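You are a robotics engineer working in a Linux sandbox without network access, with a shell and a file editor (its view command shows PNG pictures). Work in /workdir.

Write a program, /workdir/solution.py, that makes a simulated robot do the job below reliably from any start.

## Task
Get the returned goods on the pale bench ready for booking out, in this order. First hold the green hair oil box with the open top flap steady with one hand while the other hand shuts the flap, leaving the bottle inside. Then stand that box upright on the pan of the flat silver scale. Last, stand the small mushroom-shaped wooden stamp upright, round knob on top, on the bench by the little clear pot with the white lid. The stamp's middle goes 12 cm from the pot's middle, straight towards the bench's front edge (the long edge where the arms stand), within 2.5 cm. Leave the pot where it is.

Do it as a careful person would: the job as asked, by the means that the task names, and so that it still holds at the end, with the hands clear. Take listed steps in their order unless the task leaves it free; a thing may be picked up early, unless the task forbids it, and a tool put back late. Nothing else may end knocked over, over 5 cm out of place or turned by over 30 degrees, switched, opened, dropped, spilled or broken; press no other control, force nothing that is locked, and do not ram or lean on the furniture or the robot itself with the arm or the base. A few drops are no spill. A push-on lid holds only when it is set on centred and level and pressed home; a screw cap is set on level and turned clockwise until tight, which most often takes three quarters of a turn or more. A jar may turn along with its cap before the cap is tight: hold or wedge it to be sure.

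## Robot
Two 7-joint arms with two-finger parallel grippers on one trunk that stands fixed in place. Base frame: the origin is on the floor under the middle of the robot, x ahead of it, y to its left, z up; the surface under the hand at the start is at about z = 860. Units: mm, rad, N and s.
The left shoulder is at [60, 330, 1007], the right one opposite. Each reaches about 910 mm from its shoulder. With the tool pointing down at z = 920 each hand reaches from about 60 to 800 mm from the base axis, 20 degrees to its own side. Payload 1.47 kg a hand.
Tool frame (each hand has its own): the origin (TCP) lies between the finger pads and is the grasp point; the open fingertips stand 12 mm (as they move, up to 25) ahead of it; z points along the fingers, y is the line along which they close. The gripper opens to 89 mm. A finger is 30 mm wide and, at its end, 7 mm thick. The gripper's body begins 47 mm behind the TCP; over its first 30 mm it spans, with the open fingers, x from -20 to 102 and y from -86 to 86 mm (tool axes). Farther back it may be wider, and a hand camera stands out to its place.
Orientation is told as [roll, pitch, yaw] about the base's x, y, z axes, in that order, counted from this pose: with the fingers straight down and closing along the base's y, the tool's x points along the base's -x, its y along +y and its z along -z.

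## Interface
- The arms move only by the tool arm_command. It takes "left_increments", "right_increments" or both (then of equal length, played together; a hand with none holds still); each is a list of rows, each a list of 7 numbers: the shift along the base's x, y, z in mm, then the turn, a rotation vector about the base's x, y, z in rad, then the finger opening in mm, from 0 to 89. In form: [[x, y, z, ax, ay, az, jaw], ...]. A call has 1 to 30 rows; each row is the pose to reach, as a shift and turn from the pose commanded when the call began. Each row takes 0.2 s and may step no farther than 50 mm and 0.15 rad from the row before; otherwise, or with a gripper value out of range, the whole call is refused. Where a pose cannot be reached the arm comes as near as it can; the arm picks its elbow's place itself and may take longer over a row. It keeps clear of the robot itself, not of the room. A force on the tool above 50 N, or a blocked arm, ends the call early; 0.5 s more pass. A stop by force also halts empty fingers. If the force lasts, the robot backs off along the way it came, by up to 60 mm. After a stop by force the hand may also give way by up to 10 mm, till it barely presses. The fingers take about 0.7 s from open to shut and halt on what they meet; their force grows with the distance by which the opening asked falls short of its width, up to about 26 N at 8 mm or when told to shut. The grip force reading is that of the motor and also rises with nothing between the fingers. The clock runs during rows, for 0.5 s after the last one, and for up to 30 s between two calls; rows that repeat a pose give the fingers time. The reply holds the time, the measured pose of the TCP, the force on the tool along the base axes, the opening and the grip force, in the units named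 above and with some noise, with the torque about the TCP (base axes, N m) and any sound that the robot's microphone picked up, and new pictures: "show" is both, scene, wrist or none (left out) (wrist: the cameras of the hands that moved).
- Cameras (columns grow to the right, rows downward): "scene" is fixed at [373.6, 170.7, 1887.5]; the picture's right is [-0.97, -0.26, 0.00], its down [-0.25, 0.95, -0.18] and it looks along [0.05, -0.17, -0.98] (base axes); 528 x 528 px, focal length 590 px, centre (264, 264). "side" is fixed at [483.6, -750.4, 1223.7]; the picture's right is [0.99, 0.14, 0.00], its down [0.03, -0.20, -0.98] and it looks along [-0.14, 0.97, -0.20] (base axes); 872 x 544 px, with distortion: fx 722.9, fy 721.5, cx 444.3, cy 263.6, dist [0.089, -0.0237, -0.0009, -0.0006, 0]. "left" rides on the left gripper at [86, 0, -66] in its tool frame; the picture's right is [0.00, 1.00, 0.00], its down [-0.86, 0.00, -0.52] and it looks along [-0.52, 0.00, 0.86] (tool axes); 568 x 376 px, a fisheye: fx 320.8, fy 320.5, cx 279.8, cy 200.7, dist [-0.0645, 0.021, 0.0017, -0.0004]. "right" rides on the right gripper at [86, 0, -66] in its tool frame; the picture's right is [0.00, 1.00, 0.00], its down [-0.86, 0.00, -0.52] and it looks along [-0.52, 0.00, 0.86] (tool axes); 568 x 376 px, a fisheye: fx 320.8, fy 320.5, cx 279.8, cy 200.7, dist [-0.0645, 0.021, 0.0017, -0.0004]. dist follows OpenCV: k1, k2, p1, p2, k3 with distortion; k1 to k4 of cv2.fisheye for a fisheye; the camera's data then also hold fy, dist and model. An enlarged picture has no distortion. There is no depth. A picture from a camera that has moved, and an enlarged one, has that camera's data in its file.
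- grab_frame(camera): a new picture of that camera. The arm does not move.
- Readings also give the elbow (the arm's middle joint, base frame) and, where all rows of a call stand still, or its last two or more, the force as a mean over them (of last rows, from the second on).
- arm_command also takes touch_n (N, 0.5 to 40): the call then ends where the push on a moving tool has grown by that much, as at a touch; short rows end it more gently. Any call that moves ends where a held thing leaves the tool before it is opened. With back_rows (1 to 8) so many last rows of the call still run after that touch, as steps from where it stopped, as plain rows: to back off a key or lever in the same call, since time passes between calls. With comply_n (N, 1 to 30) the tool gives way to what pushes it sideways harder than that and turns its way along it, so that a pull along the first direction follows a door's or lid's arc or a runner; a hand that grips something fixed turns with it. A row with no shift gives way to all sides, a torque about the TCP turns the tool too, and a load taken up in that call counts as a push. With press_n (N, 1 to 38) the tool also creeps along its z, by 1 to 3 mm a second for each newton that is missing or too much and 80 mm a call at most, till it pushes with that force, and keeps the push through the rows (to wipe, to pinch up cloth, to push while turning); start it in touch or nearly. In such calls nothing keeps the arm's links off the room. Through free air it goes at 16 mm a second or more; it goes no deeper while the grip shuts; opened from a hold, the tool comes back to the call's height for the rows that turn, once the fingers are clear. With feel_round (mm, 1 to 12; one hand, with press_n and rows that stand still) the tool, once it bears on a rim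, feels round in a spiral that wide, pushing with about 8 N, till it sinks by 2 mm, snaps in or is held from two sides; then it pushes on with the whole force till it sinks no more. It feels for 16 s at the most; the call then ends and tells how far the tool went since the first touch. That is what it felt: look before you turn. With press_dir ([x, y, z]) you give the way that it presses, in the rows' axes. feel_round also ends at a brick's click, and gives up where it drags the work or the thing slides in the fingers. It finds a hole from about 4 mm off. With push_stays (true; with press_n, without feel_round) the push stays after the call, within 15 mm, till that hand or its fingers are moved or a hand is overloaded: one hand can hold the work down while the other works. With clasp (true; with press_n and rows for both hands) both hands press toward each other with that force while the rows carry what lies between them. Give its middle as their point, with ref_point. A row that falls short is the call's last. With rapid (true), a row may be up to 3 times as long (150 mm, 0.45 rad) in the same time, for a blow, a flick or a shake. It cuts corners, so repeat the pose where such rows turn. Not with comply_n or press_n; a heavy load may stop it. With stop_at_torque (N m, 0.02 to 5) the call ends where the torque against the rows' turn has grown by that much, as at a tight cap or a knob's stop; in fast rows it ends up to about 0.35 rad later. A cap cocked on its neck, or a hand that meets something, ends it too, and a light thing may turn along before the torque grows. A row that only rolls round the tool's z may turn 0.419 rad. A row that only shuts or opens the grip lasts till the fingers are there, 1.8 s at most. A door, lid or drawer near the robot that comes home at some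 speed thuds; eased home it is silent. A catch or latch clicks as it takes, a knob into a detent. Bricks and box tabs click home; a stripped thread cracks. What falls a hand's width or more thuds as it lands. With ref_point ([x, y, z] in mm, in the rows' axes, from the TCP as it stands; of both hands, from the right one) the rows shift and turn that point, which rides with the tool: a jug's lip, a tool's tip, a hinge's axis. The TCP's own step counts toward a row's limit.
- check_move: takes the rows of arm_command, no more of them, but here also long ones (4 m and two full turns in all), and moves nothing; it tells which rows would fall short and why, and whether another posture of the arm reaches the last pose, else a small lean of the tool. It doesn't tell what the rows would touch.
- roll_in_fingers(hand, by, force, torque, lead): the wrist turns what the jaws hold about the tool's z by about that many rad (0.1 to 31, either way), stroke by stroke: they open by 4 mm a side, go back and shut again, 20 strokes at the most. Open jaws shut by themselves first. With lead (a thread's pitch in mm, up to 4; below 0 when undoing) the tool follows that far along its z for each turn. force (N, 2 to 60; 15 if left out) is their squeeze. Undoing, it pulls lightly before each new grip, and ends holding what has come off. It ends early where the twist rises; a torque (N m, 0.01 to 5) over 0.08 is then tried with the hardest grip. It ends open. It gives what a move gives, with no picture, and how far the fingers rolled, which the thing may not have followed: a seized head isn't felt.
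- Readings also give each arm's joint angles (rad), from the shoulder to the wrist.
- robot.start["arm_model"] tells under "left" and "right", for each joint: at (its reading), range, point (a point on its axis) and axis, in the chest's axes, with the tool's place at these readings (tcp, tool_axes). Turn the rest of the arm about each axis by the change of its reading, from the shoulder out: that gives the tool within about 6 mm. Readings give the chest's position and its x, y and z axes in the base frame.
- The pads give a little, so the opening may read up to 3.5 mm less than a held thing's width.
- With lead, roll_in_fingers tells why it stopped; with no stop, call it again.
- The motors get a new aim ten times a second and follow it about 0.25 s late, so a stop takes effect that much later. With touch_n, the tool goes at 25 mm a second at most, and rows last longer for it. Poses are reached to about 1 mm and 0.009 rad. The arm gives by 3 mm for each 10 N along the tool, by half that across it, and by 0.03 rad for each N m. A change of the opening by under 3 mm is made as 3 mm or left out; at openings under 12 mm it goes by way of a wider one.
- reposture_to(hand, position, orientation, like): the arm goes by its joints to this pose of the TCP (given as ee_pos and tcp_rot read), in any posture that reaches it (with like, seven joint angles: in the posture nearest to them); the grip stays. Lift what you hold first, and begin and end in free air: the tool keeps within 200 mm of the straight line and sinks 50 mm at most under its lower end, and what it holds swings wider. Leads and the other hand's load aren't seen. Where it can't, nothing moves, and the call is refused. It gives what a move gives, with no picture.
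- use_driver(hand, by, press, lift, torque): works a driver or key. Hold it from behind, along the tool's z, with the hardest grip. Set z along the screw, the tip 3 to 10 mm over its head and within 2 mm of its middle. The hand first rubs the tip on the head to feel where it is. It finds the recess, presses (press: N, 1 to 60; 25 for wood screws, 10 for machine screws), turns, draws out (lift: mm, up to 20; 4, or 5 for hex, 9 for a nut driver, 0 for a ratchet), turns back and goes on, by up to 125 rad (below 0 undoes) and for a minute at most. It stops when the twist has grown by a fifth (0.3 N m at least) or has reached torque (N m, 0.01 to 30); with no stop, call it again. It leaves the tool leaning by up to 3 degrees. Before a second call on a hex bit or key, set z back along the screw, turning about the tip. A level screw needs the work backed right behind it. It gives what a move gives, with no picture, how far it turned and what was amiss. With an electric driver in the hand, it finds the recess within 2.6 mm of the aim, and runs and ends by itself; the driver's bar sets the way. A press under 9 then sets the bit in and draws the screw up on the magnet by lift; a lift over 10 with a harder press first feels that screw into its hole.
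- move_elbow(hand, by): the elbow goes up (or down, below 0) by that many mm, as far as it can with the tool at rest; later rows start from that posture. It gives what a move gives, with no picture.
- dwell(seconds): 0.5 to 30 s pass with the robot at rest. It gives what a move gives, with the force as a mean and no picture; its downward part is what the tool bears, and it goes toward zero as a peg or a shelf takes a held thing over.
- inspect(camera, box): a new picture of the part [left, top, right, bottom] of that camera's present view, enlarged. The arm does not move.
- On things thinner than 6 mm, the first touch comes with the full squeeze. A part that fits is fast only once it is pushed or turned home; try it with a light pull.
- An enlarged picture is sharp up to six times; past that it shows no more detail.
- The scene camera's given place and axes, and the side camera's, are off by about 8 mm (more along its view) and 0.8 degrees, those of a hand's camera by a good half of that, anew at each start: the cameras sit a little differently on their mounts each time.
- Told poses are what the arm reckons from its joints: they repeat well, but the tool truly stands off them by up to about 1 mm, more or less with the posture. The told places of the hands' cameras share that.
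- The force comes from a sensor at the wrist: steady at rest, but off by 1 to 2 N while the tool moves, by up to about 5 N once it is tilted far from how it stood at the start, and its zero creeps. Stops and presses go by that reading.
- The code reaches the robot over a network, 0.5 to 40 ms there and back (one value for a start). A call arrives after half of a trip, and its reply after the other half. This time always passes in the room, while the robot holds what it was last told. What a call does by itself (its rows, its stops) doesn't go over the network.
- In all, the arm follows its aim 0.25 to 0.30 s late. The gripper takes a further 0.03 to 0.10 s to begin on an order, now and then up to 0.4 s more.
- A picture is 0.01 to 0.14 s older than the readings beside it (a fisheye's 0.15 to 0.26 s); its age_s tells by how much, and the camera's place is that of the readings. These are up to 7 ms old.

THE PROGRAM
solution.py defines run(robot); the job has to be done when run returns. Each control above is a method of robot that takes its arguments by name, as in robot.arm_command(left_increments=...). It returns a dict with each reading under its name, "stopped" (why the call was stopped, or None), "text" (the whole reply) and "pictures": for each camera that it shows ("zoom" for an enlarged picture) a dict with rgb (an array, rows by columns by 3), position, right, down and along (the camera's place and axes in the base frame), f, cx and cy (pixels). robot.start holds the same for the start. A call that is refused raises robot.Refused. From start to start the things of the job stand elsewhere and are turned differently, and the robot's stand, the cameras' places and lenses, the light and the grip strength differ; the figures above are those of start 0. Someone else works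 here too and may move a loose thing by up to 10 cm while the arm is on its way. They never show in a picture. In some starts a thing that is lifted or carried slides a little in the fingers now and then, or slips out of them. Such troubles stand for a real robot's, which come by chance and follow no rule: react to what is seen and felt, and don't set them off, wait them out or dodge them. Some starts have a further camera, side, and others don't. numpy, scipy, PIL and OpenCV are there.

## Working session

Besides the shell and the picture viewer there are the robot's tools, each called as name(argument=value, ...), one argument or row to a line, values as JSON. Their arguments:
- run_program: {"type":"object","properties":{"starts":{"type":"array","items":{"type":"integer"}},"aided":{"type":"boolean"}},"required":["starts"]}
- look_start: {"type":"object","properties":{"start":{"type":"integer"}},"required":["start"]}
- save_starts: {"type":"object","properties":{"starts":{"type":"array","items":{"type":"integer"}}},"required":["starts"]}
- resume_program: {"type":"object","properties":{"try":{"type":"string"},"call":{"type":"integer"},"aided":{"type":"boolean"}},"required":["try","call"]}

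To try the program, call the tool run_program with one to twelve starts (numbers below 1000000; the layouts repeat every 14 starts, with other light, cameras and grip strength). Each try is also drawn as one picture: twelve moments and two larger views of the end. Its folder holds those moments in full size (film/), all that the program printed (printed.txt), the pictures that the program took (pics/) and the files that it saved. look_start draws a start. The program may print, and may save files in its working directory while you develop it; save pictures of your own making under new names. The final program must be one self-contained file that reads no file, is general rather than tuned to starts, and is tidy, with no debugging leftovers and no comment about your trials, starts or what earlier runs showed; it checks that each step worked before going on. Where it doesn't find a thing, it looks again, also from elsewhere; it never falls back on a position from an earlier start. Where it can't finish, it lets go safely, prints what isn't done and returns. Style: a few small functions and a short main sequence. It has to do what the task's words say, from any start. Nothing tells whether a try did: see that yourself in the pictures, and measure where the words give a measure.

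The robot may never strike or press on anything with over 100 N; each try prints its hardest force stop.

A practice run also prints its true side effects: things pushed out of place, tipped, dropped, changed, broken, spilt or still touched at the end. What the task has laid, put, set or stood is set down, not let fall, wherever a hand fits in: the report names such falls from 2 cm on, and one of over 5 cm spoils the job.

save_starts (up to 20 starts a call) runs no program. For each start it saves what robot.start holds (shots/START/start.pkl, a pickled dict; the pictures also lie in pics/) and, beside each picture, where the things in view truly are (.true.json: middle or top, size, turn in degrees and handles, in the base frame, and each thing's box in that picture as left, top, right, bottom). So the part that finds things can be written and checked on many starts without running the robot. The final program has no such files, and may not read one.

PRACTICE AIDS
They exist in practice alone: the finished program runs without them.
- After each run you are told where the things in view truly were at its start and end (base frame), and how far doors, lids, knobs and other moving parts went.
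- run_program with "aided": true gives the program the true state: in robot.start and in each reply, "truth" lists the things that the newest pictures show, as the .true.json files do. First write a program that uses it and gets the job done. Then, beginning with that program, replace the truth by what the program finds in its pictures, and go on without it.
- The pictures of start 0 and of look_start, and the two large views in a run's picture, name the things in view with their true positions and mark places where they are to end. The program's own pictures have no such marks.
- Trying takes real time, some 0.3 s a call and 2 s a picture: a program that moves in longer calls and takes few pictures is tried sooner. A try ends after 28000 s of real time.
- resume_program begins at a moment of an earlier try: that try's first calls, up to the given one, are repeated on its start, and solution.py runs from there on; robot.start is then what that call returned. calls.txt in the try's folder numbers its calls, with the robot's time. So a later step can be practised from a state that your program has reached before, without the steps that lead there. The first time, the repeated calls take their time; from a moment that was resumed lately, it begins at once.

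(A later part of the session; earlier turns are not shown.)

run_program(
  starts=[5003,17021,48112,90555,123457,250008,333339,471000,602214,718282,865431,999002],
)

```text
start 5003: the program ran to its end; ended at 245 s after 158 calls; force stops 0; side effects: none; picture: runs/038_start5003/film.png
truly, at the start (base frame, mm): returned hair oil box middle [460.0, 100.0, 936.0], turned 0.0 degrees; hair oil box flap middle [460.0, 126.0, 1037.0], turned to 100.0 degrees (shut 0.0, open 160.0); check scale pan top [648.0, 250.0, 878.0], turned -90.0 degrees; rubber stamp middle [729.0, 99.0, 899.0], turned -90.0 degrees; bench front strip top [420.0, -50.0, 860.0], turned -90.0 degrees; hair oil flask middle [460.0, 100.0, 933.0], turned 0.0 degrees; sample pot lid middle [600.0, -190.0, 897.0], turned -90.0 degrees; sample pot middle [600.0, -190.0, 880.0], turned -90.0 degrees; check scale tare button middle [544.0, 195.0, 879.0], slid to -0.0 (shut 0.0, open 2.0)
truly, at the end (base frame, mm): returned hair oil box middle [646.0, 250.0, 954.0], turned -25.0 degrees; hair oil box flap middle [645.0, 249.0, 1030.0], turned to -0.0 degrees (shut 0.0, open 160.0); check scale pan top [648.0, 250.0, 878.0], turned -90.0 degrees; rubber stamp middle [483.0, -190.0, 899.0], turned -104.0 degrees; bench front strip top [420.0, -50.0, 860.0], turned -90.0 degrees; check scale tare button middle [544.0, 195.0, 879.0], slid to -0.0 (shut 0.0, open 2.0); hair oil flask middle [646.0, 250.0, 951.0], turned -25.0 degrees; sample pot lid middle [600.0, -190.0, 897.0], turned -90.0 degrees; sample pot middle [600.0, -190.0, 880.0], turned -90.0 degrees; return slip card middle [490.0, 500.0, 860.0], turned -90.0 degrees; check scale middle [630.0, 250.0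, 869.0], turned -90.0 degrees
truly, parts that move: hair oil box flap turns from 0 (shut) to 160 (open) degrees: 100 at the start, -0 to 100 on the way, -0 at the end; check scale tare button slides from 0 (shut) to 2 (open) mm: -0 at the start, -0 to -0 on the way, -0 at the end; copper brown shampoo bottle pump slides from 0 (shut) to 8 (open) mm: -0 at the start, -0 to -0 on the way, -0 at the end; slate blue tester bottle pump slides from 0 (shut) to 8 (open) mm: -0 at the start, -0 to -0 on the way, -0 at the end; green print key slides from 0 (shut) to 4 (open) mm: -0 at the start, -0 to -0 on the way, -0 at the end; ticket roll lid turns from 0 (shut) to 105 (open) degrees: -0 at the start, -0 to -0 on the way, -0 at the end; ticket station power switch turns from -8 (shut) to 8 (open) degrees: 8 at the start, 8 to 8 on the way, 8 at the end
Done.

start 17021: the program ran to its end; ended at 237 s after 158 calls; force stops 0; side effects: none; picture: runs/038_start17021/film.png
truly, at the start (base frame, mm): returned hair oil box middle [410.0, 100.0, 936.0], turned 0.0 degrees; hair oil box flap middle [410.0, 126.0, 1037.0], turned to 100.0 degrees (shut 0.0, open 160.0); check scale pan top [598.0, 250.0, 878.0], turned -90.0 degrees; rubber stamp middle [706.0, 6.0, 899.0], turned -90.0 degrees; bench front strip top [370.0, -50.0, 860.0], turned -90.0 degrees; hair oil flask middle [410.0, 100.0, 933.0], turned 0.0 degrees; check scale tare button middle [494.0, 195.0, 879.0], slid to -0.0 (shut 0.0, open 2.0); check scale middle [580.0, 250.0, 869.0], turned -90.0 degrees; sample pot lid middle [550.0, -190.0, 897.0], turned -90.0 degrees; sample pot middle [550.0, -190.0, 880.0], turned -90.0 degrees
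truly, at the end (base frame, mm): returned hair oil box middle [601.0, 249.0, 954.0], turned -26.0 degrees; hair oil box flap middle [600.0, 247.0, 1030.0], turned to -0.0 degrees (shut 0.0, open 160.0); check scale pan top [598.0, 250.0, 878.0], turned -90.0 degrees; rubber stamp middle [430.0, -193.0, 899.0], turned -98.0 degrees; bench front strip top [370.0, -50.0, 860.0], turned -90.0 degrees; hair oil flask middle [601.0, 248.0, 951.0], turned -26.0 degrees; check scale tare button middle [494.0, 195.0, 879.0], slid to -0.0 (shut 0.0, open 2.0); sample pot lid middle [550.0, -190.0, 897.0], turned -90.0 degrees; sample pot middle [550.0, -190.0, 880.0], turned -90.0 degrees; check scale middle [580.0, 250.0, 869.0], turned -90.0 degrees; return slip card middle [440.0, 500.0, 860.0], turned -90.0 degrees; old yellow offer ticket middle [580.0, 420.0, 860.0], turned -102.0 degrees
truly, parts that move: hair oil box flap turns from 0 (shut) to 160 (open) degrees: 100 at the start, -0 to 100 on the way, -0 at the end; check scale tare button slides from 0 (shut) to 2 (open) mm: -0 at the start, -0 to -0 on the way, -0 at the end; copper brown shampoo bottle pump slides from 0 (shut) to 8 (open) mm: -0 at the start, -0 to -0 on the way, -0 at the end; slate blue tester bottle pump slides from 0 (shut) to 8 (open) mm: -0 at the start, -0 to -0 on the way, -0 at the end; green print key slides from 0 (shut) to 4 (open) mm: -0 at the start, -0 to -0 on the way, -0 at the end; ticket station power switch turns from -8 (shut) to 8 (open) degrees: 8 at the start, 8 to 8 on the way, 8 at the end; ticket roll lid turns from 0 (shut) to 105 (open) degrees: -0 at the start, -0 to -0 on the way, -0 at the end
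Done.

start 48112: the program ran to its end; ended at 246 s after 158 calls; force stops 0; side effects: none; picture: runs/038_start48112/film.png
truly, at the start (base frame, mm): returned hair oil box middle [460.0, 150.0, 936.0], turned 0.0 degrees; hair oil box flap middle [460.0, 176.0, 1037.0], turned to 100.0 degrees (shut 0.0, open 160.0); check scale pan top [648.0, 300.0, 878.0], turned -90.0 degrees; rubber stamp middle [712.0, 79.0, 899.0], turned -90.0 degrees; bench front strip top [420.0, 0.0, 860.0], turned -90.0 degrees; hair oil flask middle [460.0, 150.0, 933.0], turned 0.0 degrees; sample pot lid middle [600.0, -140.0, 897.0], turned -90.0 degrees; check scale tare button middle [544.0, 245.0, 879.0], slid to -0.0 (shut 0.0, open 2.0); sample pot middle [600.0, -140.0, 880.0], turned -90.0 degrees
truly, at the end (base frame, mm): returned hair oil box middle [648.0, 301.0, 954.0], turned -24.0 degrees; hair oil box flap middle [648.0, 299.0, 1030.0], turned to -0.0 degrees (shut 0.0, open 160.0); check scale pan top [648.0, 300.0, 878.0], turned -90.0 degrees; rubber stamp middle [480.0, -140.0, 899.0], turned -98.0 degrees; bench front strip top [420.0, 0.0, 860.0], turned -90.0 degrees; check scale tare button middle [544.0, 245.0, 879.0], slid to -0.0 (shut 0.0, open 2.0); sample pot lid middle [600.0, -140.0, 897.0], turned -90.0 degrees; check scale middle [630.0, 300.0, 869.0], turned -90.0 degrees; sample pot middle [600.0, -140.0, 880.0], turned -90.0 degrees; return slip card middle [490.0, 550.0, 860.0], turned -90.0 degrees
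truly, parts that move: hair oil box flap turns from 0 (shut) to 160 (open) degrees: 100 at the start, -0 to 100 on the way, -0 at the end; check scale tare button slides from 0 (shut) to 2 (open) mm: -0 at the start, -0 to -0 on the way, -0 at the end; copper brown shampoo bottle pump slides from 0 (shut) to 8 (open) mm: -0 at the start, -0 to -0 on the way, -0 at the end; slate blue tester bottle pump slides from 0 (shut) to 8 (open) mm: -0 at the start, -0 to -0 on the way, -0 at the end; green print key slides from 0 (shut) to 4 (open) mm: -0 at the start, -0 to -0 on the way, -0 at the end; ticket station power switch turns from -8 (shut) to 8 (open) degrees: 8 at the start, 8 to 8 on the way, 8 at the end; ticket roll lid turns from 0 (shut) to 105 (open) degrees: -0 at the start, -0 to -0 on the way, -0 at the end
Done.

start 90555: the program ran to its end; ended at 242 s after 160 calls; force stops 0; side effects: none; picture: runs/038_start90555/film.png
truly, at the start (base frame, mm): returned hair oil box middle [410.0, 100.0, 936.0], turned 0.0 degrees; hair oil box flap middle [410.0, 126.0, 1037.0], turned to 100.0 degrees (shut 0.0, open 160.0); check scale pan top [598.0, 250.0, 878.0], turned -90.0 degrees; rubber stamp middle [614.0, 77.0, 899.0], turned -90.0 degrees; bench front strip top [370.0, -50.0, 860.0], turned -90.0 degrees; hair oil flask middle [410.0, 100.0, 933.0], turned 0.0 degrees; check scale tare button middle [494.0, 195.0, 879.0], slid to -0.0 (shut 0.0, open 2.0); check scale middle [580.0, 250.0, 869.0], turned -90.0 degrees
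truly, at the end (base frame, mm): returned hair oil box middle [596.0, 248.0, 954.0], turned -28.0 degrees; hair oil box flap middle [595.0, 246.0, 1030.0], turned to -0.0 degrees (shut 0.0, open 160.0); check scale pan top [598.0, 250.0, 878.0], turned -90.0 degrees; rubber stamp middle [429.0, -189.0, 899.0], turned -105.0 degrees; bench front strip top [370.0, -50.0, 860.0], turned -90.0 degrees; hair oil flask middle [596.0, 247.0, 951.0], turned -27.0 degrees; check scale tare button middle [494.0, 195.0, 879.0], slid to -0.0 (shut 0.0, open 2.0); sample pot lid middle [550.0, -190.0, 897.0], turned -90.0 degrees; sample pot middle [550.0, -190.0, 880.0], turned -90.0 degrees; check scale middle [580.0, 250.0, 869.0], turned -90.0 degrees; return slip card middle [440.0, 500.0, 860.0], turned -90.0 degrees; old yellow offer ticket middle [580.0, 420.0, 860.0], turned -102.0 degrees
truly, parts that move: hair oil box flap turns from 0 (shut) to 160 (open) degrees: 100 at the start, -0 to 100 on the way, -0 at the end; check scale tare button slides from 0 (shut) to 2 (open) mm: -0 at the start, -0 to -0 on the way, -0 at the end; copper brown shampoo bottle pump slides from 0 (shut) to 8 (open) mm: -0 at the start, -0 to -0 on the way, -0 at the end; slate blue tester bottle pump slides from 0 (shut) to 8 (open) mm: -0 at the start, -0 to -0 on the way, -0 at the end; green print key slides from 0 (shut) to 4 (open) mm: -0 at the start, -0 to -0 on the way, -0 at the end; ticket station power switch turns from -8 (shut) to 8 (open) degrees: 8 at the start, 8 to 8 on the way, 8 at the end; ticket roll lid turns from 0 (shut) to 105 (open) degrees: -0 at the start, -0 to -0 on the way, -0 at the end
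Done.

start 123457: the program ran to its end; ended at 248 s after 158 calls; force stops 0; side effects: none; picture: runs/038_start123457/film.png
truly, at the start (base frame, mm): returned hair oil box middle [460.0, 100.0, 936.0], turned 0.0 degrees; hair oil box flap middle [460.0, 126.0, 1037.0], turned to 100.0 degrees (shut 0.0, open 160.0); check scale pan top [648.0, 250.0, 878.0], turned -90.0 degrees; rubber stamp middle [729.0, 99.0, 899.0], turned -90.0 degrees; bench front strip top [420.0, -50.0, 860.0], turned -90.0 degrees; hair oil flask middle [460.0, 100.0, 933.0], turned 0.0 degrees; sample pot lid middle [600.0, -190.0, 897.0], turned -90.0 degrees; sample pot middle [600.0, -190.0, 880.0], turned -90.0 degrees; check scale tare button middle [544.0, 195.0, 879.0], slid to -0.0 (shut 0.0, open 2.0)
truly, at the end (base frame, mm): returned hair oil box middle [650.0, 252.0, 954.0], turned -24.0 degrees; hair oil box flap middle [649.0, 250.0, 1030.0], turned to -0.0 degrees (shut 0.0, open 160.0); check scale pan top [648.0, 250.0, 878.0], turned -90.0 degrees; rubber stamp middle [479.0, -188.0, 899.0], turned -104.0 degrees; bench front strip top [420.0, -50.0, 860.0], turned -90.0 degrees; check scale tare button middle [544.0, 195.0, 879.0], slid to -0.0 (shut 0.0, open 2.0); sample pot lid middle [600.0, -190.0, 897.0], turned -90.0 degrees; sample pot middle [600.0, -190.0, 880.0], turned -90.0 degrees; return slip card middle [490.0, 500.0, 860.0], turned -90.0 degrees; check scale middle [630.0, 250.0, 869.0], turned -90.0 degrees
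truly, parts that move: hair oil box flap turns from 0 (shut) to 160 (open) degrees: 100 at the start, -0 to 100 on the way, -0 at the end; check scale tare button slides from 0 (shut) to 2 (open) mm: -0 at the start, -0 to -0 on the way, -0 at the end; copper brown shampoo bottle pump slides from 0 (shut) to 8 (open) mm: -0 at the start, -0 to -0 on the way, -0 at the end; slate blue tester bottle pump slides from 0 (shut) to 8 (open) mm: -0 at the start, -0 to -0 on the way, -0 at the end; green print key slides from 0 (shut) to 4 (open) mm: -0 at the start, -0 to -0 on the way, -0 at the end; ticket roll lid turns from 0 (shut) to 105 (open) degrees: -0 at the start, -0 to -0 on the way, -0 at the end; ticket station power switch turns from -8 (shut) to 8 (open) degrees: 8 at the start, 8 to 8 on the way, 8 at the end
Done.

start 250008: the program ran to its end; ended at 240 s after 160 calls; force stops 0; side effects: none; picture: runs/038_start250008/film.png
truly, at the start (base frame, mm): returned hair oil box middle [410.0, 150.0, 936.0], turned 0.0 degrees; hair oil box flap middle [410.0, 176.0, 1037.0], turned to 100.0 degrees (shut 0.0, open 160.0); check scale pan top [598.0, 300.0, 878.0], turned -90.0 degrees; rubber stamp middle [703.0, 107.0, 899.0], turned -90.0 degrees; bench front strip top [370.0, 0.0, 860.0], turned -90.0 degrees; hair oil flask middle [410.0, 150.0, 933.0], turned 0.0 degrees; check scale tare button middle [494.0, 245.0, 879.0], slid to -0.0 (shut 0.0, open 2.0); check scale middle [580.0, 300.0, 869.0], turned -90.0 degrees; sample pot lid middle [550.0, -140.0, 897.0], turned -90.0 degrees
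truly, at the end (base frame, mm): returned hair oil box middle [595.0, 298.0, 954.0], turned -24.0 degrees; hair oil box flap middle [594.0, 296.0, 1030.0], turned to -0.0 degrees (shut 0.0, open 160.0); check scale pan top [598.0, 300.0, 878.0], turned -90.0 degrees; rubber stamp middle [430.0, -143.0, 899.0], turned -97.0 degrees; bench front strip top [370.0, 0.0, 860.0], turned -90.0 degrees; check scale tare button middle [494.0, 245.0, 879.0], slid to -0.0 (shut 0.0, open 2.0); hair oil flask middle [596.0, 297.0, 951.0], turned -26.0 degrees; sample pot lid middle [550.0, -140.0, 897.0], turned -90.0 degrees; check scale middle [580.0, 300.0, 869.0], turned -90.0 degrees; sample pot middle [550.0, -140.0, 880.0], turned -90.0 degrees; return slip card middle [440.0, 550.0, 860.0], turned -90.0 degrees; orange conditioner tube middle [660.0, -489.0, 963.0], turned -90.0 degrees; old yellow offer ticket middle [580.0, 470.0, 860.0], turned -102.0 degrees
truly, parts that move: hair oil box flap turns from 0 (shut) to 160 (open) degrees: 100 at the start, -0 to 100 on the way, -0 at the end; check scale tare button slides from 0 (shut) to 2 (open) mm: -0 at the start, -0 to -0 on the way, -0 at the end; copper brown shampoo bottle pump slides from 0 (shut) to 8 (open) mm: -0 at the start, -0 to -0 on the way, -0 at the end; slate blue tester bottle pump slides from 0 (shut) to 8 (open) mm: -0 at the start, -0 to -0 on the way, -0 at the end; green print key slides from 0 (shut) to 4 (open) mm: -0 at the start, -0 to -0 on the way, -0 at the end; ticket station power switch turns from -8 (shut) to 8 (open) degrees: 8 at the start, 8 to 8 on the way, 8 at the end; ticket roll lid turns from 0 (shut) to 105 (open) degrees: -0 at the start, -0 to -0 on the way, -0 at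 the end
Done.

start 333339: the program ran to its end; ended at 252 s after 170 calls; force stops 0; side effects: none; picture: runs/038_start333339/film.png
truly, at the start (base frame, mm): returned hair oil box middle [410.0, 100.0, 936.0], turned 0.0 degrees; hair oil box flap middle [410.0, 126.0, 1037.0], turned to 100.0 degrees (shut 0.0, open 160.0); check scale pan top [598.0, 250.0, 878.0], turned -90.0 degrees; rubber stamp middle [614.0, 86.0, 899.0], turned -90.0 degrees; bench front strip top [370.0, -50.0, 860.0], turned -90.0 degrees; hair oil flask middle [410.0, 100.0, 933.0], turned 0.0 degrees; sample pot lid middle [550.0, -190.0, 897.0], turned -90.0 degrees; check scale tare button middle [494.0, 195.0, 879.0], slid to -0.0 (shut 0.0, open 2.0)
truly, at the end (base frame, mm): returned hair oil box middle [600.0, 239.0, 954.0], turned -96.0 degrees; hair oil box flap middle [598.0, 240.0, 1030.0], turned to -0.0 degrees (shut 0.0, open 160.0); check scale pan top [598.0, 250.0, 878.0], turned -90.0 degrees; rubber stamp middle [428.0, -185.0, 899.0], turned -106.0 degrees; bench front strip top [370.0, -50.0, 860.0], turned -90.0 degrees; hair oil flask middle [598.0, 239.0, 951.0], turned -94.0 degrees; check scale tare button middle [494.0, 195.0, 879.0], slid to -0.0 (shut 0.0, open 2.0); sample pot lid middle [550.0, -190.0, 897.0], turned -90.0 degrees; sample pot middle [550.0, -190.0, 880.0], turned -90.0 degrees; check scale middle [580.0, 250.0, 869.0], turned -90.0 degrees; return slip card middle [440.0, 500.0, 860.0], turned -90.0 degrees; old yellow offer ticket middle [580.0, 420.0, 860.0], turned -102.0 degrees
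truly, parts that move: hair oil box flap turns from 0 (shut) to 160 (open) degrees: 100 at the start, -0 to 100 on the way, -0 at the end; check scale tare button slides from 0 (shut) to 2 (open) mm: -0 at the start, -0 to -0 on the way, -0 at the end; copper brown shampoo bottle pump slides from 0 (shut) to 8 (open) mm: -0 at the start, -0 to -0 on the way, -0 at the end; slate blue tester bottle pump slides from 0 (shut) to 8 (open) mm: -0 at the start, -0 to -0 on the way, -0 at the end; green print key slides from 0 (shut) to 4 (open) mm: -0 at the start, -0 to -0 on the way, -0 at the end; ticket roll lid turns from 0 (shut) to 105 (open) degrees: -0 at the start, -0 to -0 on the way, -0 at the end; ticket station power switch turns from -8 (shut) to 8 (open) degrees: 8 at the start, 8 to 8 on the way, 8 at the end
Done.

start 471000: the program ran to its end; ended at 258 s after 167 calls; force stops 0; side effects: none; picture: runs/038_start471000/film.png
truly, at the start (base frame, mm): returned hair oil box middle [460.0, 100.0, 936.0], turned 0.0 degrees; hair oil box flap middle [460.0, 126.0, 1037.0], turned to 100.0 degrees (shut 0.0, open 160.0); check scale pan top [648.0, 250.0, 878.0], turned -90.0 degrees; rubber stamp middle [715.0, 109.0, 899.0], turned -90.0 degrees; bench front strip top [420.0, -50.0, 860.0], turned -90.0 degrees; hair oil flask middle [460.0, 100.0, 933.0], turned 0.0 degrees; check scale tare button middle [544.0, 195.0, 879.0], slid to -0.0 (shut 0.0, open 2.0)
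truly, at the end (base frame, mm): returned hair oil box middle [649.0, 256.0, 954.0], turned -25.0 degrees; hair oil box flap middle [648.0, 255.0, 1030.0], turned to -0.0 degrees (shut 0.0, open 160.0); check scale pan top [648.0, 250.0, 878.0], turned -90.0 degrees; rubber stamp middle [481.0, -189.0, 899.0], turned -105.0 degrees; bench front strip top [420.0, -50.0, 860.0], turned -90.0 degrees; check scale tare button middle [544.0, 195.0, 879.0], slid to -0.0 (shut 0.0, open 2.0); sample pot lid middle [600.0, -190.0, 897.0], turned -90.0 degrees; sample pot middle [600.0, -190.0, 880.0], turned -90.0 degrees; return slip card middle [490.0, 500.0, 860.0], turned -90.0 degrees; check scale middle [630.0, 250.0, 869.0], turned -90.0 degrees
truly, parts that move: hair oil box flap turns from 0 (shut) to 160 (open) degrees: 100 at the start, -0 to 100 on the way, -0 at the end; check scale tare button slides from 0 (shut) to 2 (open) mm: -0 at the start, -0 to -0 on the way, -0 at the end; copper brown shampoo bottle pump slides from 0 (shut) to 8 (open) mm: -0 at the start, -0 to -0 on the way, -0 at the end; slate blue tester bottle pump slides from 0 (shut) to 8 (open) mm: -0 at the start, -0 to -0 on the way, -0 at the end; green print key slides from 0 (shut) to 4 (open) mm: -0 at the start, -0 to -0 on the way, -0 at the end; ticket roll lid turns from 0 (shut) to 105 (open) degrees: -0 at the start, -0 to -0 on the way, -0 at the end; ticket station power switch turns from -8 (shut) to 8 (open) degrees: 8 at the start, 8 to 8 on the way, 8 at the end
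Done.

start 602214: the program ran to its end; ended at 237 s after 158 calls; force stops 0; side effects: none; picture: runs/038_start602214/film.png
truly, at the start (base frame, mm): returned hair oil box middle [460.0, 100.0, 936.0], turned 0.0 degrees; hair oil box flap middle [460.0, 126.0, 1037.0], turned to 100.0 degrees (shut 0.0, open 160.0); check scale pan top [648.0, 250.0, 878.0], turned -90.0 degrees; rubber stamp middle [675.0, 71.0, 899.0], turned -90.0 degrees; bench front strip top [420.0, -50.0, 860.0], turned -90.0 degrees; hair oil flask middle [460.0, 100.0, 933.0], turned 0.0 degrees; check scale tare button middle [544.0, 195.0, 879.0], slid to -0.0 (shut 0.0, open 2.0); sample pot lid middle [600.0, -190.0, 897.0], turned -90.0 degrees; check scale middle [630.0, 250.0, 869.0], turned -90.0 degrees; sample pot middle [600.0, -190.0, 880.0], turned -90.0 degrees; return slip card middle [490.0, 500.0, 860.0], turned -90.0 degrees
truly, at the end (base frame, mm): returned hair oil box middle [648.0, 247.0, 954.0], turned -26.0 degrees; hair oil box flap middle [647.0, 246.0, 1030.0], turned to -0.0 degrees (shut 0.0, open 160.0); check scale pan top [648.0, 250.0, 878.0], turned -90.0 degrees; rubber stamp middle [482.0, -194.0, 899.0], turned -106.0 degrees; bench front strip top [420.0, -50.0, 860.0], turned -90.0 degrees; check scale tare button middle [544.0, 195.0, 879.0], slid to -0.0 (shut 0.0, open 2.0); sample pot lid middle [600.0, -190.0, 897.0], turned -90.0 degrees; sample pot middle [600.0, -190.0, 880.0], turned -90.0 degrees; return slip card middle [490.0, 500.0, 860.0], turned -90.0 degrees; check scale middle [630.0, 250.0, 869.0], turned -90.0 degrees
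truly, parts that move: hair oil box flap turns from 0 (shut) to 160 (open) degrees: 100 at the start, -0 to 100 on the way, -0 at the end; check scale tare button slides from 0 (shut) to 2 (open) mm: -0 at the start, -0 to -0 on the way, -0 at the end; copper brown shampoo bottle pump slides from 0 (shut) to 8 (open) mm: -0 at the start, -0 to -0 on the way, -0 at the end; slate blue tester bottle pump slides from 0 (shut) to 8 (open) mm: -0 at the start, -0 to -0 on the way, -0 at the end; green print key slides from 0 (shut) to 4 (open) mm: -0 at the start, -0 to -0 on the way, -0 at the end; ticket roll lid turns from 0 (shut) to 105 (open) degrees: -0 at the start, -0 to -0 on the way, -0 at the end; ticket station power switch turns from -8 (shut) to 8 (open) degrees: 8 at the start, 8 to 8 on the way, 8 at the end
Done.

start 718282: the program ran to its end; ended at 252 s after 160 calls; force stops 0; side effects: none; picture: runs/038_start718282/film.png
truly, at the start (base frame, mm): returned hair oil box middle [460.0, 100.0, 936.0], turned 0.0 degrees; hair oil box flap middle [460.0, 126.0, 1037.0], turned to 100.0 degrees (shut 0.0, open 160.0); check scale pan top [648.0, 250.0, 878.0], turned -90.0 degrees; rubber stamp middle [715.0, 109.0, 899.0], turned -90.0 degrees; bench front strip top [420.0, -50.0, 860.0], turned -90.0 degrees; hair oil flask middle [460.0, 100.0, 933.0], turned 0.0 degrees; check scale tare button middle [544.0, 195.0, 879.0], slid to -0.0 (shut 0.0, open 2.0)
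truly, at the end (base frame, mm): returned hair oil box middle [655.0, 248.0, 954.0], turned -26.0 degrees; hair oil box flap middle [654.0, 246.0, 1030.0], turned to -0.0 degrees (shut 0.0, open 160.0); check scale pan top [648.0, 250.0, 878.0], turned -90.0 degrees; rubber stamp middle [484.0, -195.0, 899.0], turned -106.0 degrees; bench front strip top [420.0, -50.0, 860.0], turned -90.0 degrees; check scale tare button middle [544.0, 195.0, 879.0], slid to -0.0 (shut 0.0, open 2.0); hair oil flask middle [654.0, 246.0, 951.0], turned -27.0 degrees; sample pot lid middle [600.0, -190.0, 897.0], turned -90.0 degrees; sample pot middle [600.0, -190.0, 880.0], turned -90.0 degrees; return slip card middle [490.0, 500.0, 860.0], turned -90.0 degrees; check scale middle [630.0, 250.0, 869.0], turned -90.0 degrees
truly, parts that move: hair oil box flap turns from 0 (shut) to 160 (open) degrees: 100 at the start, -0 to 100 on the way, -0 at the end; check scale tare button slides from 0 (shut) to 2 (open) mm: -0 at the start, -0 to -0 on the way, -0 at the end; copper brown shampoo bottle pump slides from 0 (shut) to 8 (open) mm: -0 at the start, -0 to -0 on the way, -0 at the end; slate blue tester bottle pump slides from 0 (shut) to 8 (open) mm: -0 at the start, -0 to -0 on the way, -0 at the end; green print key slides from 0 (shut) to 4 (open) mm: -0 at the start, -0 to -0 on the way, -0 at the end; ticket roll lid turns from 0 (shut) to 105 (open) degrees: -0 at the start, -0 to -0 on the way, -0 at the end; ticket station power switch turns from -8 (shut) to 8 (open) degrees: 8 at the start, 8 to 8 on the way, 8 at the end
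Done.

start 865431: the program ran to its end; ended at 259 s after 164 calls; force stops 0; side effects: none; picture: runs/038_start865431/film.png
truly, at the start (base frame, mm): returned hair oil box middle [460.0, 100.0, 936.0], turned 0.0 degrees; hair oil box flap middle [460.0, 126.0, 1037.0], turned to 100.0 degrees (shut 0.0, open 160.0); check scale pan top [648.0, 250.0, 878.0], turned -90.0 degrees; rubber stamp middle [642.0, 100.0, 899.0], turned -90.0 degrees; bench front strip top [420.0, -50.0, 860.0], turned -90.0 degrees; hair oil flask middle [460.0, 100.0, 933.0], turned 0.0 degrees; sample pot lid middle [600.0, -190.0, 897.0], turned -90.0 degrees; check scale tare button middle [544.0, 195.0, 879.0], slid to -0.0 (shut 0.0, open 2.0); sample pot middle [600.0, -190.0, 880.0], turned -90.0 degrees
truly, at the end (base frame, mm): returned hair oil box middle [650.0, 248.0, 954.0], turned -96.0 degrees; hair oil box flap middle [648.0, 248.0, 1030.0], turned to -0.0 degrees (shut 0.0, open 160.0); check scale pan top [648.0, 250.0, 878.0], turned -90.0 degrees; rubber stamp middle [471.0, -187.0, 899.0], turned -110.0 degrees; bench front strip top [420.0, -50.0, 860.0], turned -90.0 degrees; check scale tare button middle [544.0, 195.0, 879.0], slid to -0.0 (shut 0.0, open 2.0); hair oil flask middle [650.0, 247.0, 951.0], turned -96.0 degrees; sample pot lid middle [600.0, -190.0, 897.0], turned -90.0 degrees; sample pot middle [600.0, -190.0, 880.0], turned -90.0 degrees; return slip card middle [490.0, 500.0, 860.0], turned -90.0 degrees; check scale middle [630.0, 250.0, 869.0], turned -90.0 degrees
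truly, parts that move: hair oil box flap turns from 0 (shut) to 160 (open) degrees: 100 at the start, -0 to 100 on the way, -0 at the end; check scale tare button slides from 0 (shut) to 2 (open) mm: -0 at the start, -0 to -0 on the way, -0 at the end; copper brown shampoo bottle pump slides from 0 (shut) to 8 (open) mm: -0 at the start, -0 to -0 on the way, -0 at the end; slate blue tester bottle pump slides from 0 (shut) to 8 (open) mm: -0 at the start, -0 to -0 on the way, -0 at the end; green print key slides from 0 (shut) to 4 (open) mm: -0 at the start, -0 to -0 on the way, -0 at the end; ticket station power switch turns from -8 (shut) to 8 (open) degrees: 8 at the start, 8 to 8 on the way, 8 at the end; ticket roll lid turns from 0 (shut) to 105 (open) degrees: -0 at the start, -0 to -0 on the way, -0 at the end
Done.

start 999002: the program ran to its end; ended at 243 s after 158 calls; force stops 0; side effects: none; picture: runs/038_start999002/film.png
truly, at the start (base frame, mm): returned hair oil box middle [460.0, 100.0, 936.0], turned 0.0 degrees; hair oil box flap middle [460.0, 126.0, 1037.0], turned to 100.0 degrees (shut 0.0, open 160.0); check scale pan top [648.0, 250.0, 878.0], turned -90.0 degrees; rubber stamp middle [675.0, 71.0, 899.0], turned -90.0 degrees; bench front strip top [420.0, -50.0, 860.0], turned -90.0 degrees; hair oil flask middle [460.0, 100.0, 933.0], turned 0.0 degrees; check scale tare button middle [544.0, 195.0, 879.0], slid to -0.0 (shut 0.0, open 2.0); check scale middle [630.0, 250.0, 869.0], turned -90.0 degrees
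truly, at the end (base frame, mm): returned hair oil box middle [648.0, 248.0, 954.0], turned -25.0 degrees; hair oil box flap middle [647.0, 247.0, 1030.0], turned to -0.0 degrees (shut 0.0, open 160.0); check scale pan top [648.0, 250.0, 878.0], turned -90.0 degrees; rubber stamp middle [479.0, -188.0, 899.0], turned -104.0 degrees; bench front strip top [420.0, -50.0, 860.0], turned -90.0 degrees; check scale tare button middle [544.0, 195.0, 879.0], slid to -0.0 (shut 0.0, open 2.0); hair oil flask middle [648.0, 249.0, 951.0], turned -25.0 degrees; sample pot lid middle [600.0, -190.0, 897.0], turned -90.0 degrees; sample pot middle [600.0, -190.0, 880.0], turned -90.0 degrees; return slip card middle [490.0, 500.0, 860.0], turned -90.0 degrees; check scale middle [630.0, 250.0, 869.0], turned -90.0 degrees
truly, parts that move: hair oil box flap turns from 0 (shut) to 160 (open) degrees: 100 at the start, -0 to 100 on the way, -0 at the end; check scale tare button slides from 0 (shut) to 2 (open) mm: -0 at the start, -0 to -0 on the way, -0 at the end; slate blue tester bottle pump slides from 0 (shut) to 8 (open) mm: -0 at the start, -0 to -0 on the way, -0 at the end; copper brown shampoo bottle pump slides from 0 (shut) to 8 (open) mm: -0 at the start, -0 to -0 on the way, -0 at the end; green print key slides from 0 (shut) to 4 (open) mm: -0 at the start, -0 to -0 on the way, -0 at the end; ticket roll lid turns from 0 (shut) to 105 (open) degrees: -0 at the start, -0 to -0 on the way, -0 at the end; ticket station power switch turns from -8 (shut) to 8 (open) degrees: 8 at the start, 8 to 8 on the way, 8 at the end
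Done.
```

```bash
cd /workdir && cmp solution.py old/final_v1.py && echo final && python3 -c "
from PIL import Image
ims=[Image.open(f'runs/038_start{s}/film.png').crop((100,600,540,1000)).resize((770,700)) for s in (48112,123457,471000,602214)]
o=Image.new('RGB',(1540,1400))
for i,m in enumerate(ims): o.paste(m,(770*(i%2),700*(i//2)))
o.save('dev/four_ends.png')"; cat runs/03[568]_start*/printed.txt | sort | uniq -c
```

```text
final
     26 Done.
```

View /workdir/dev/four_ends.png

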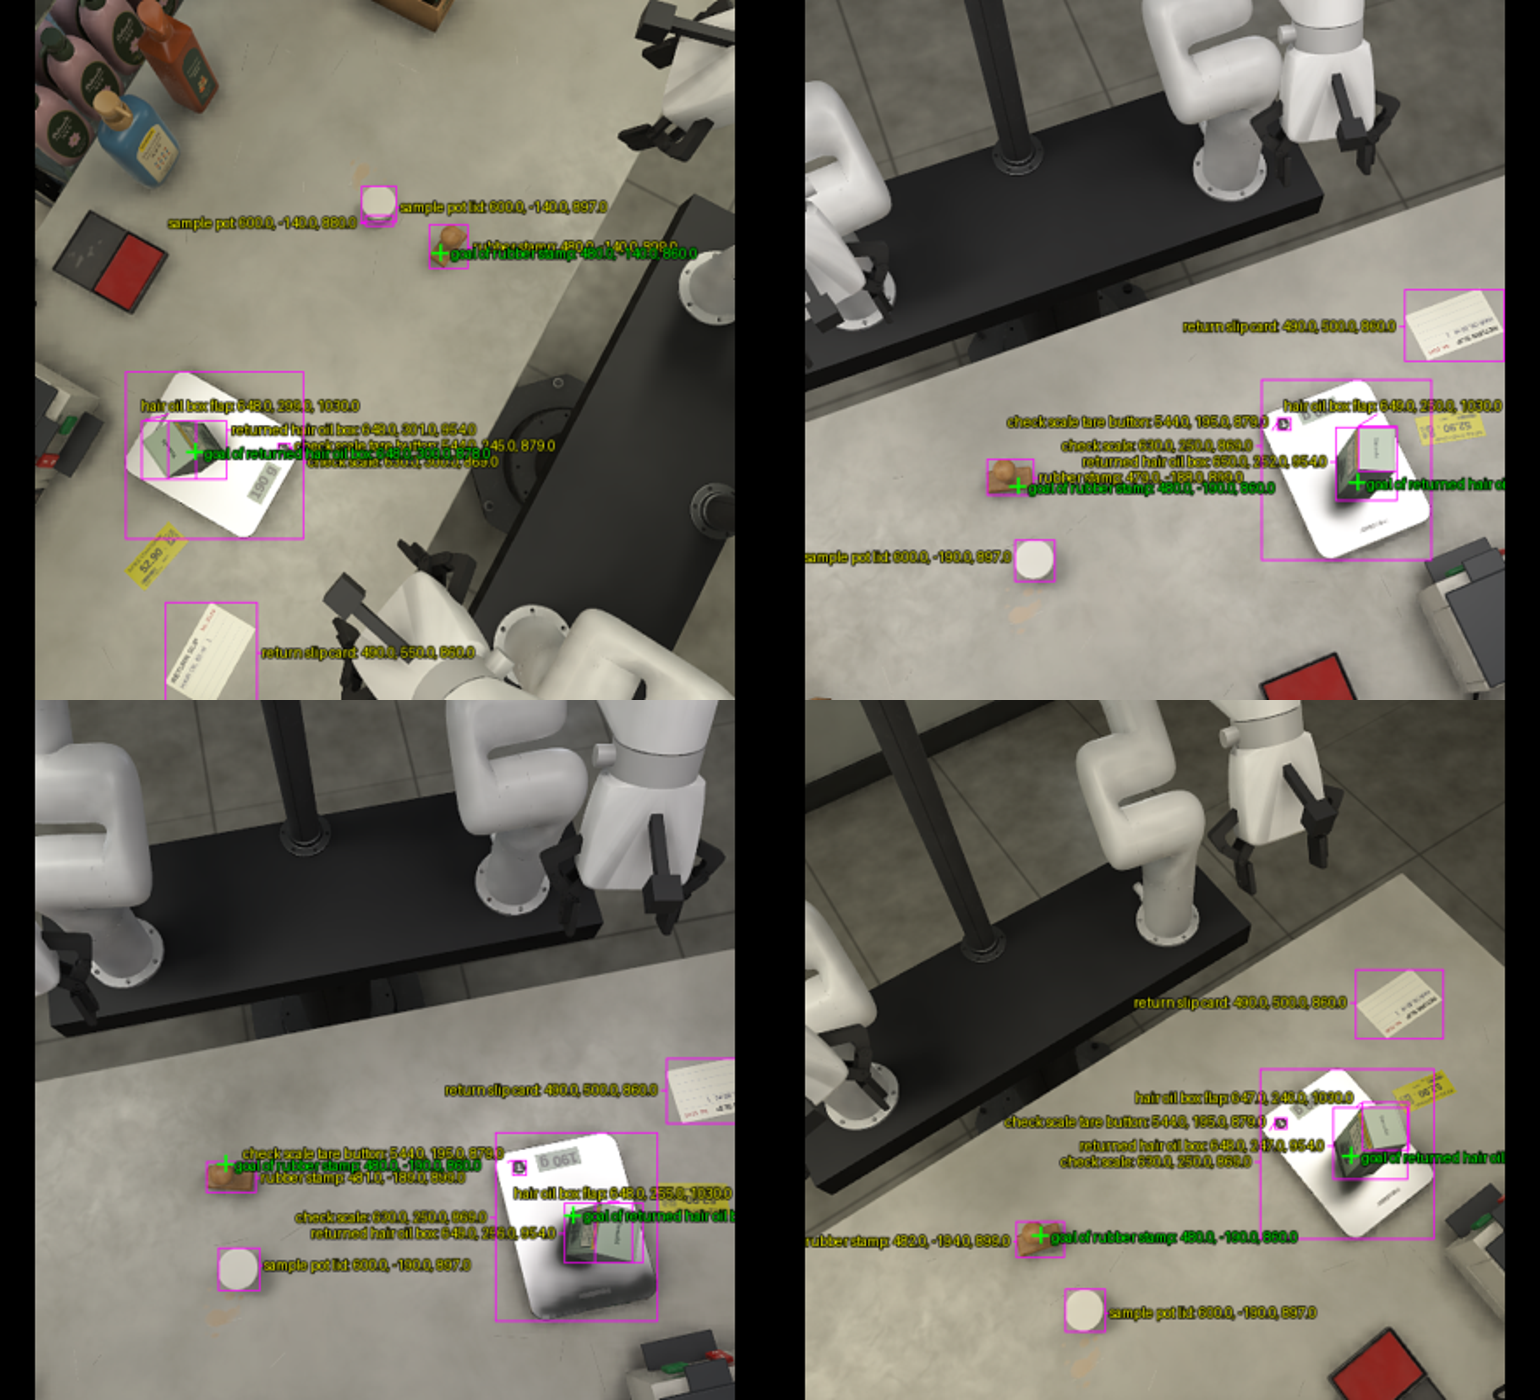

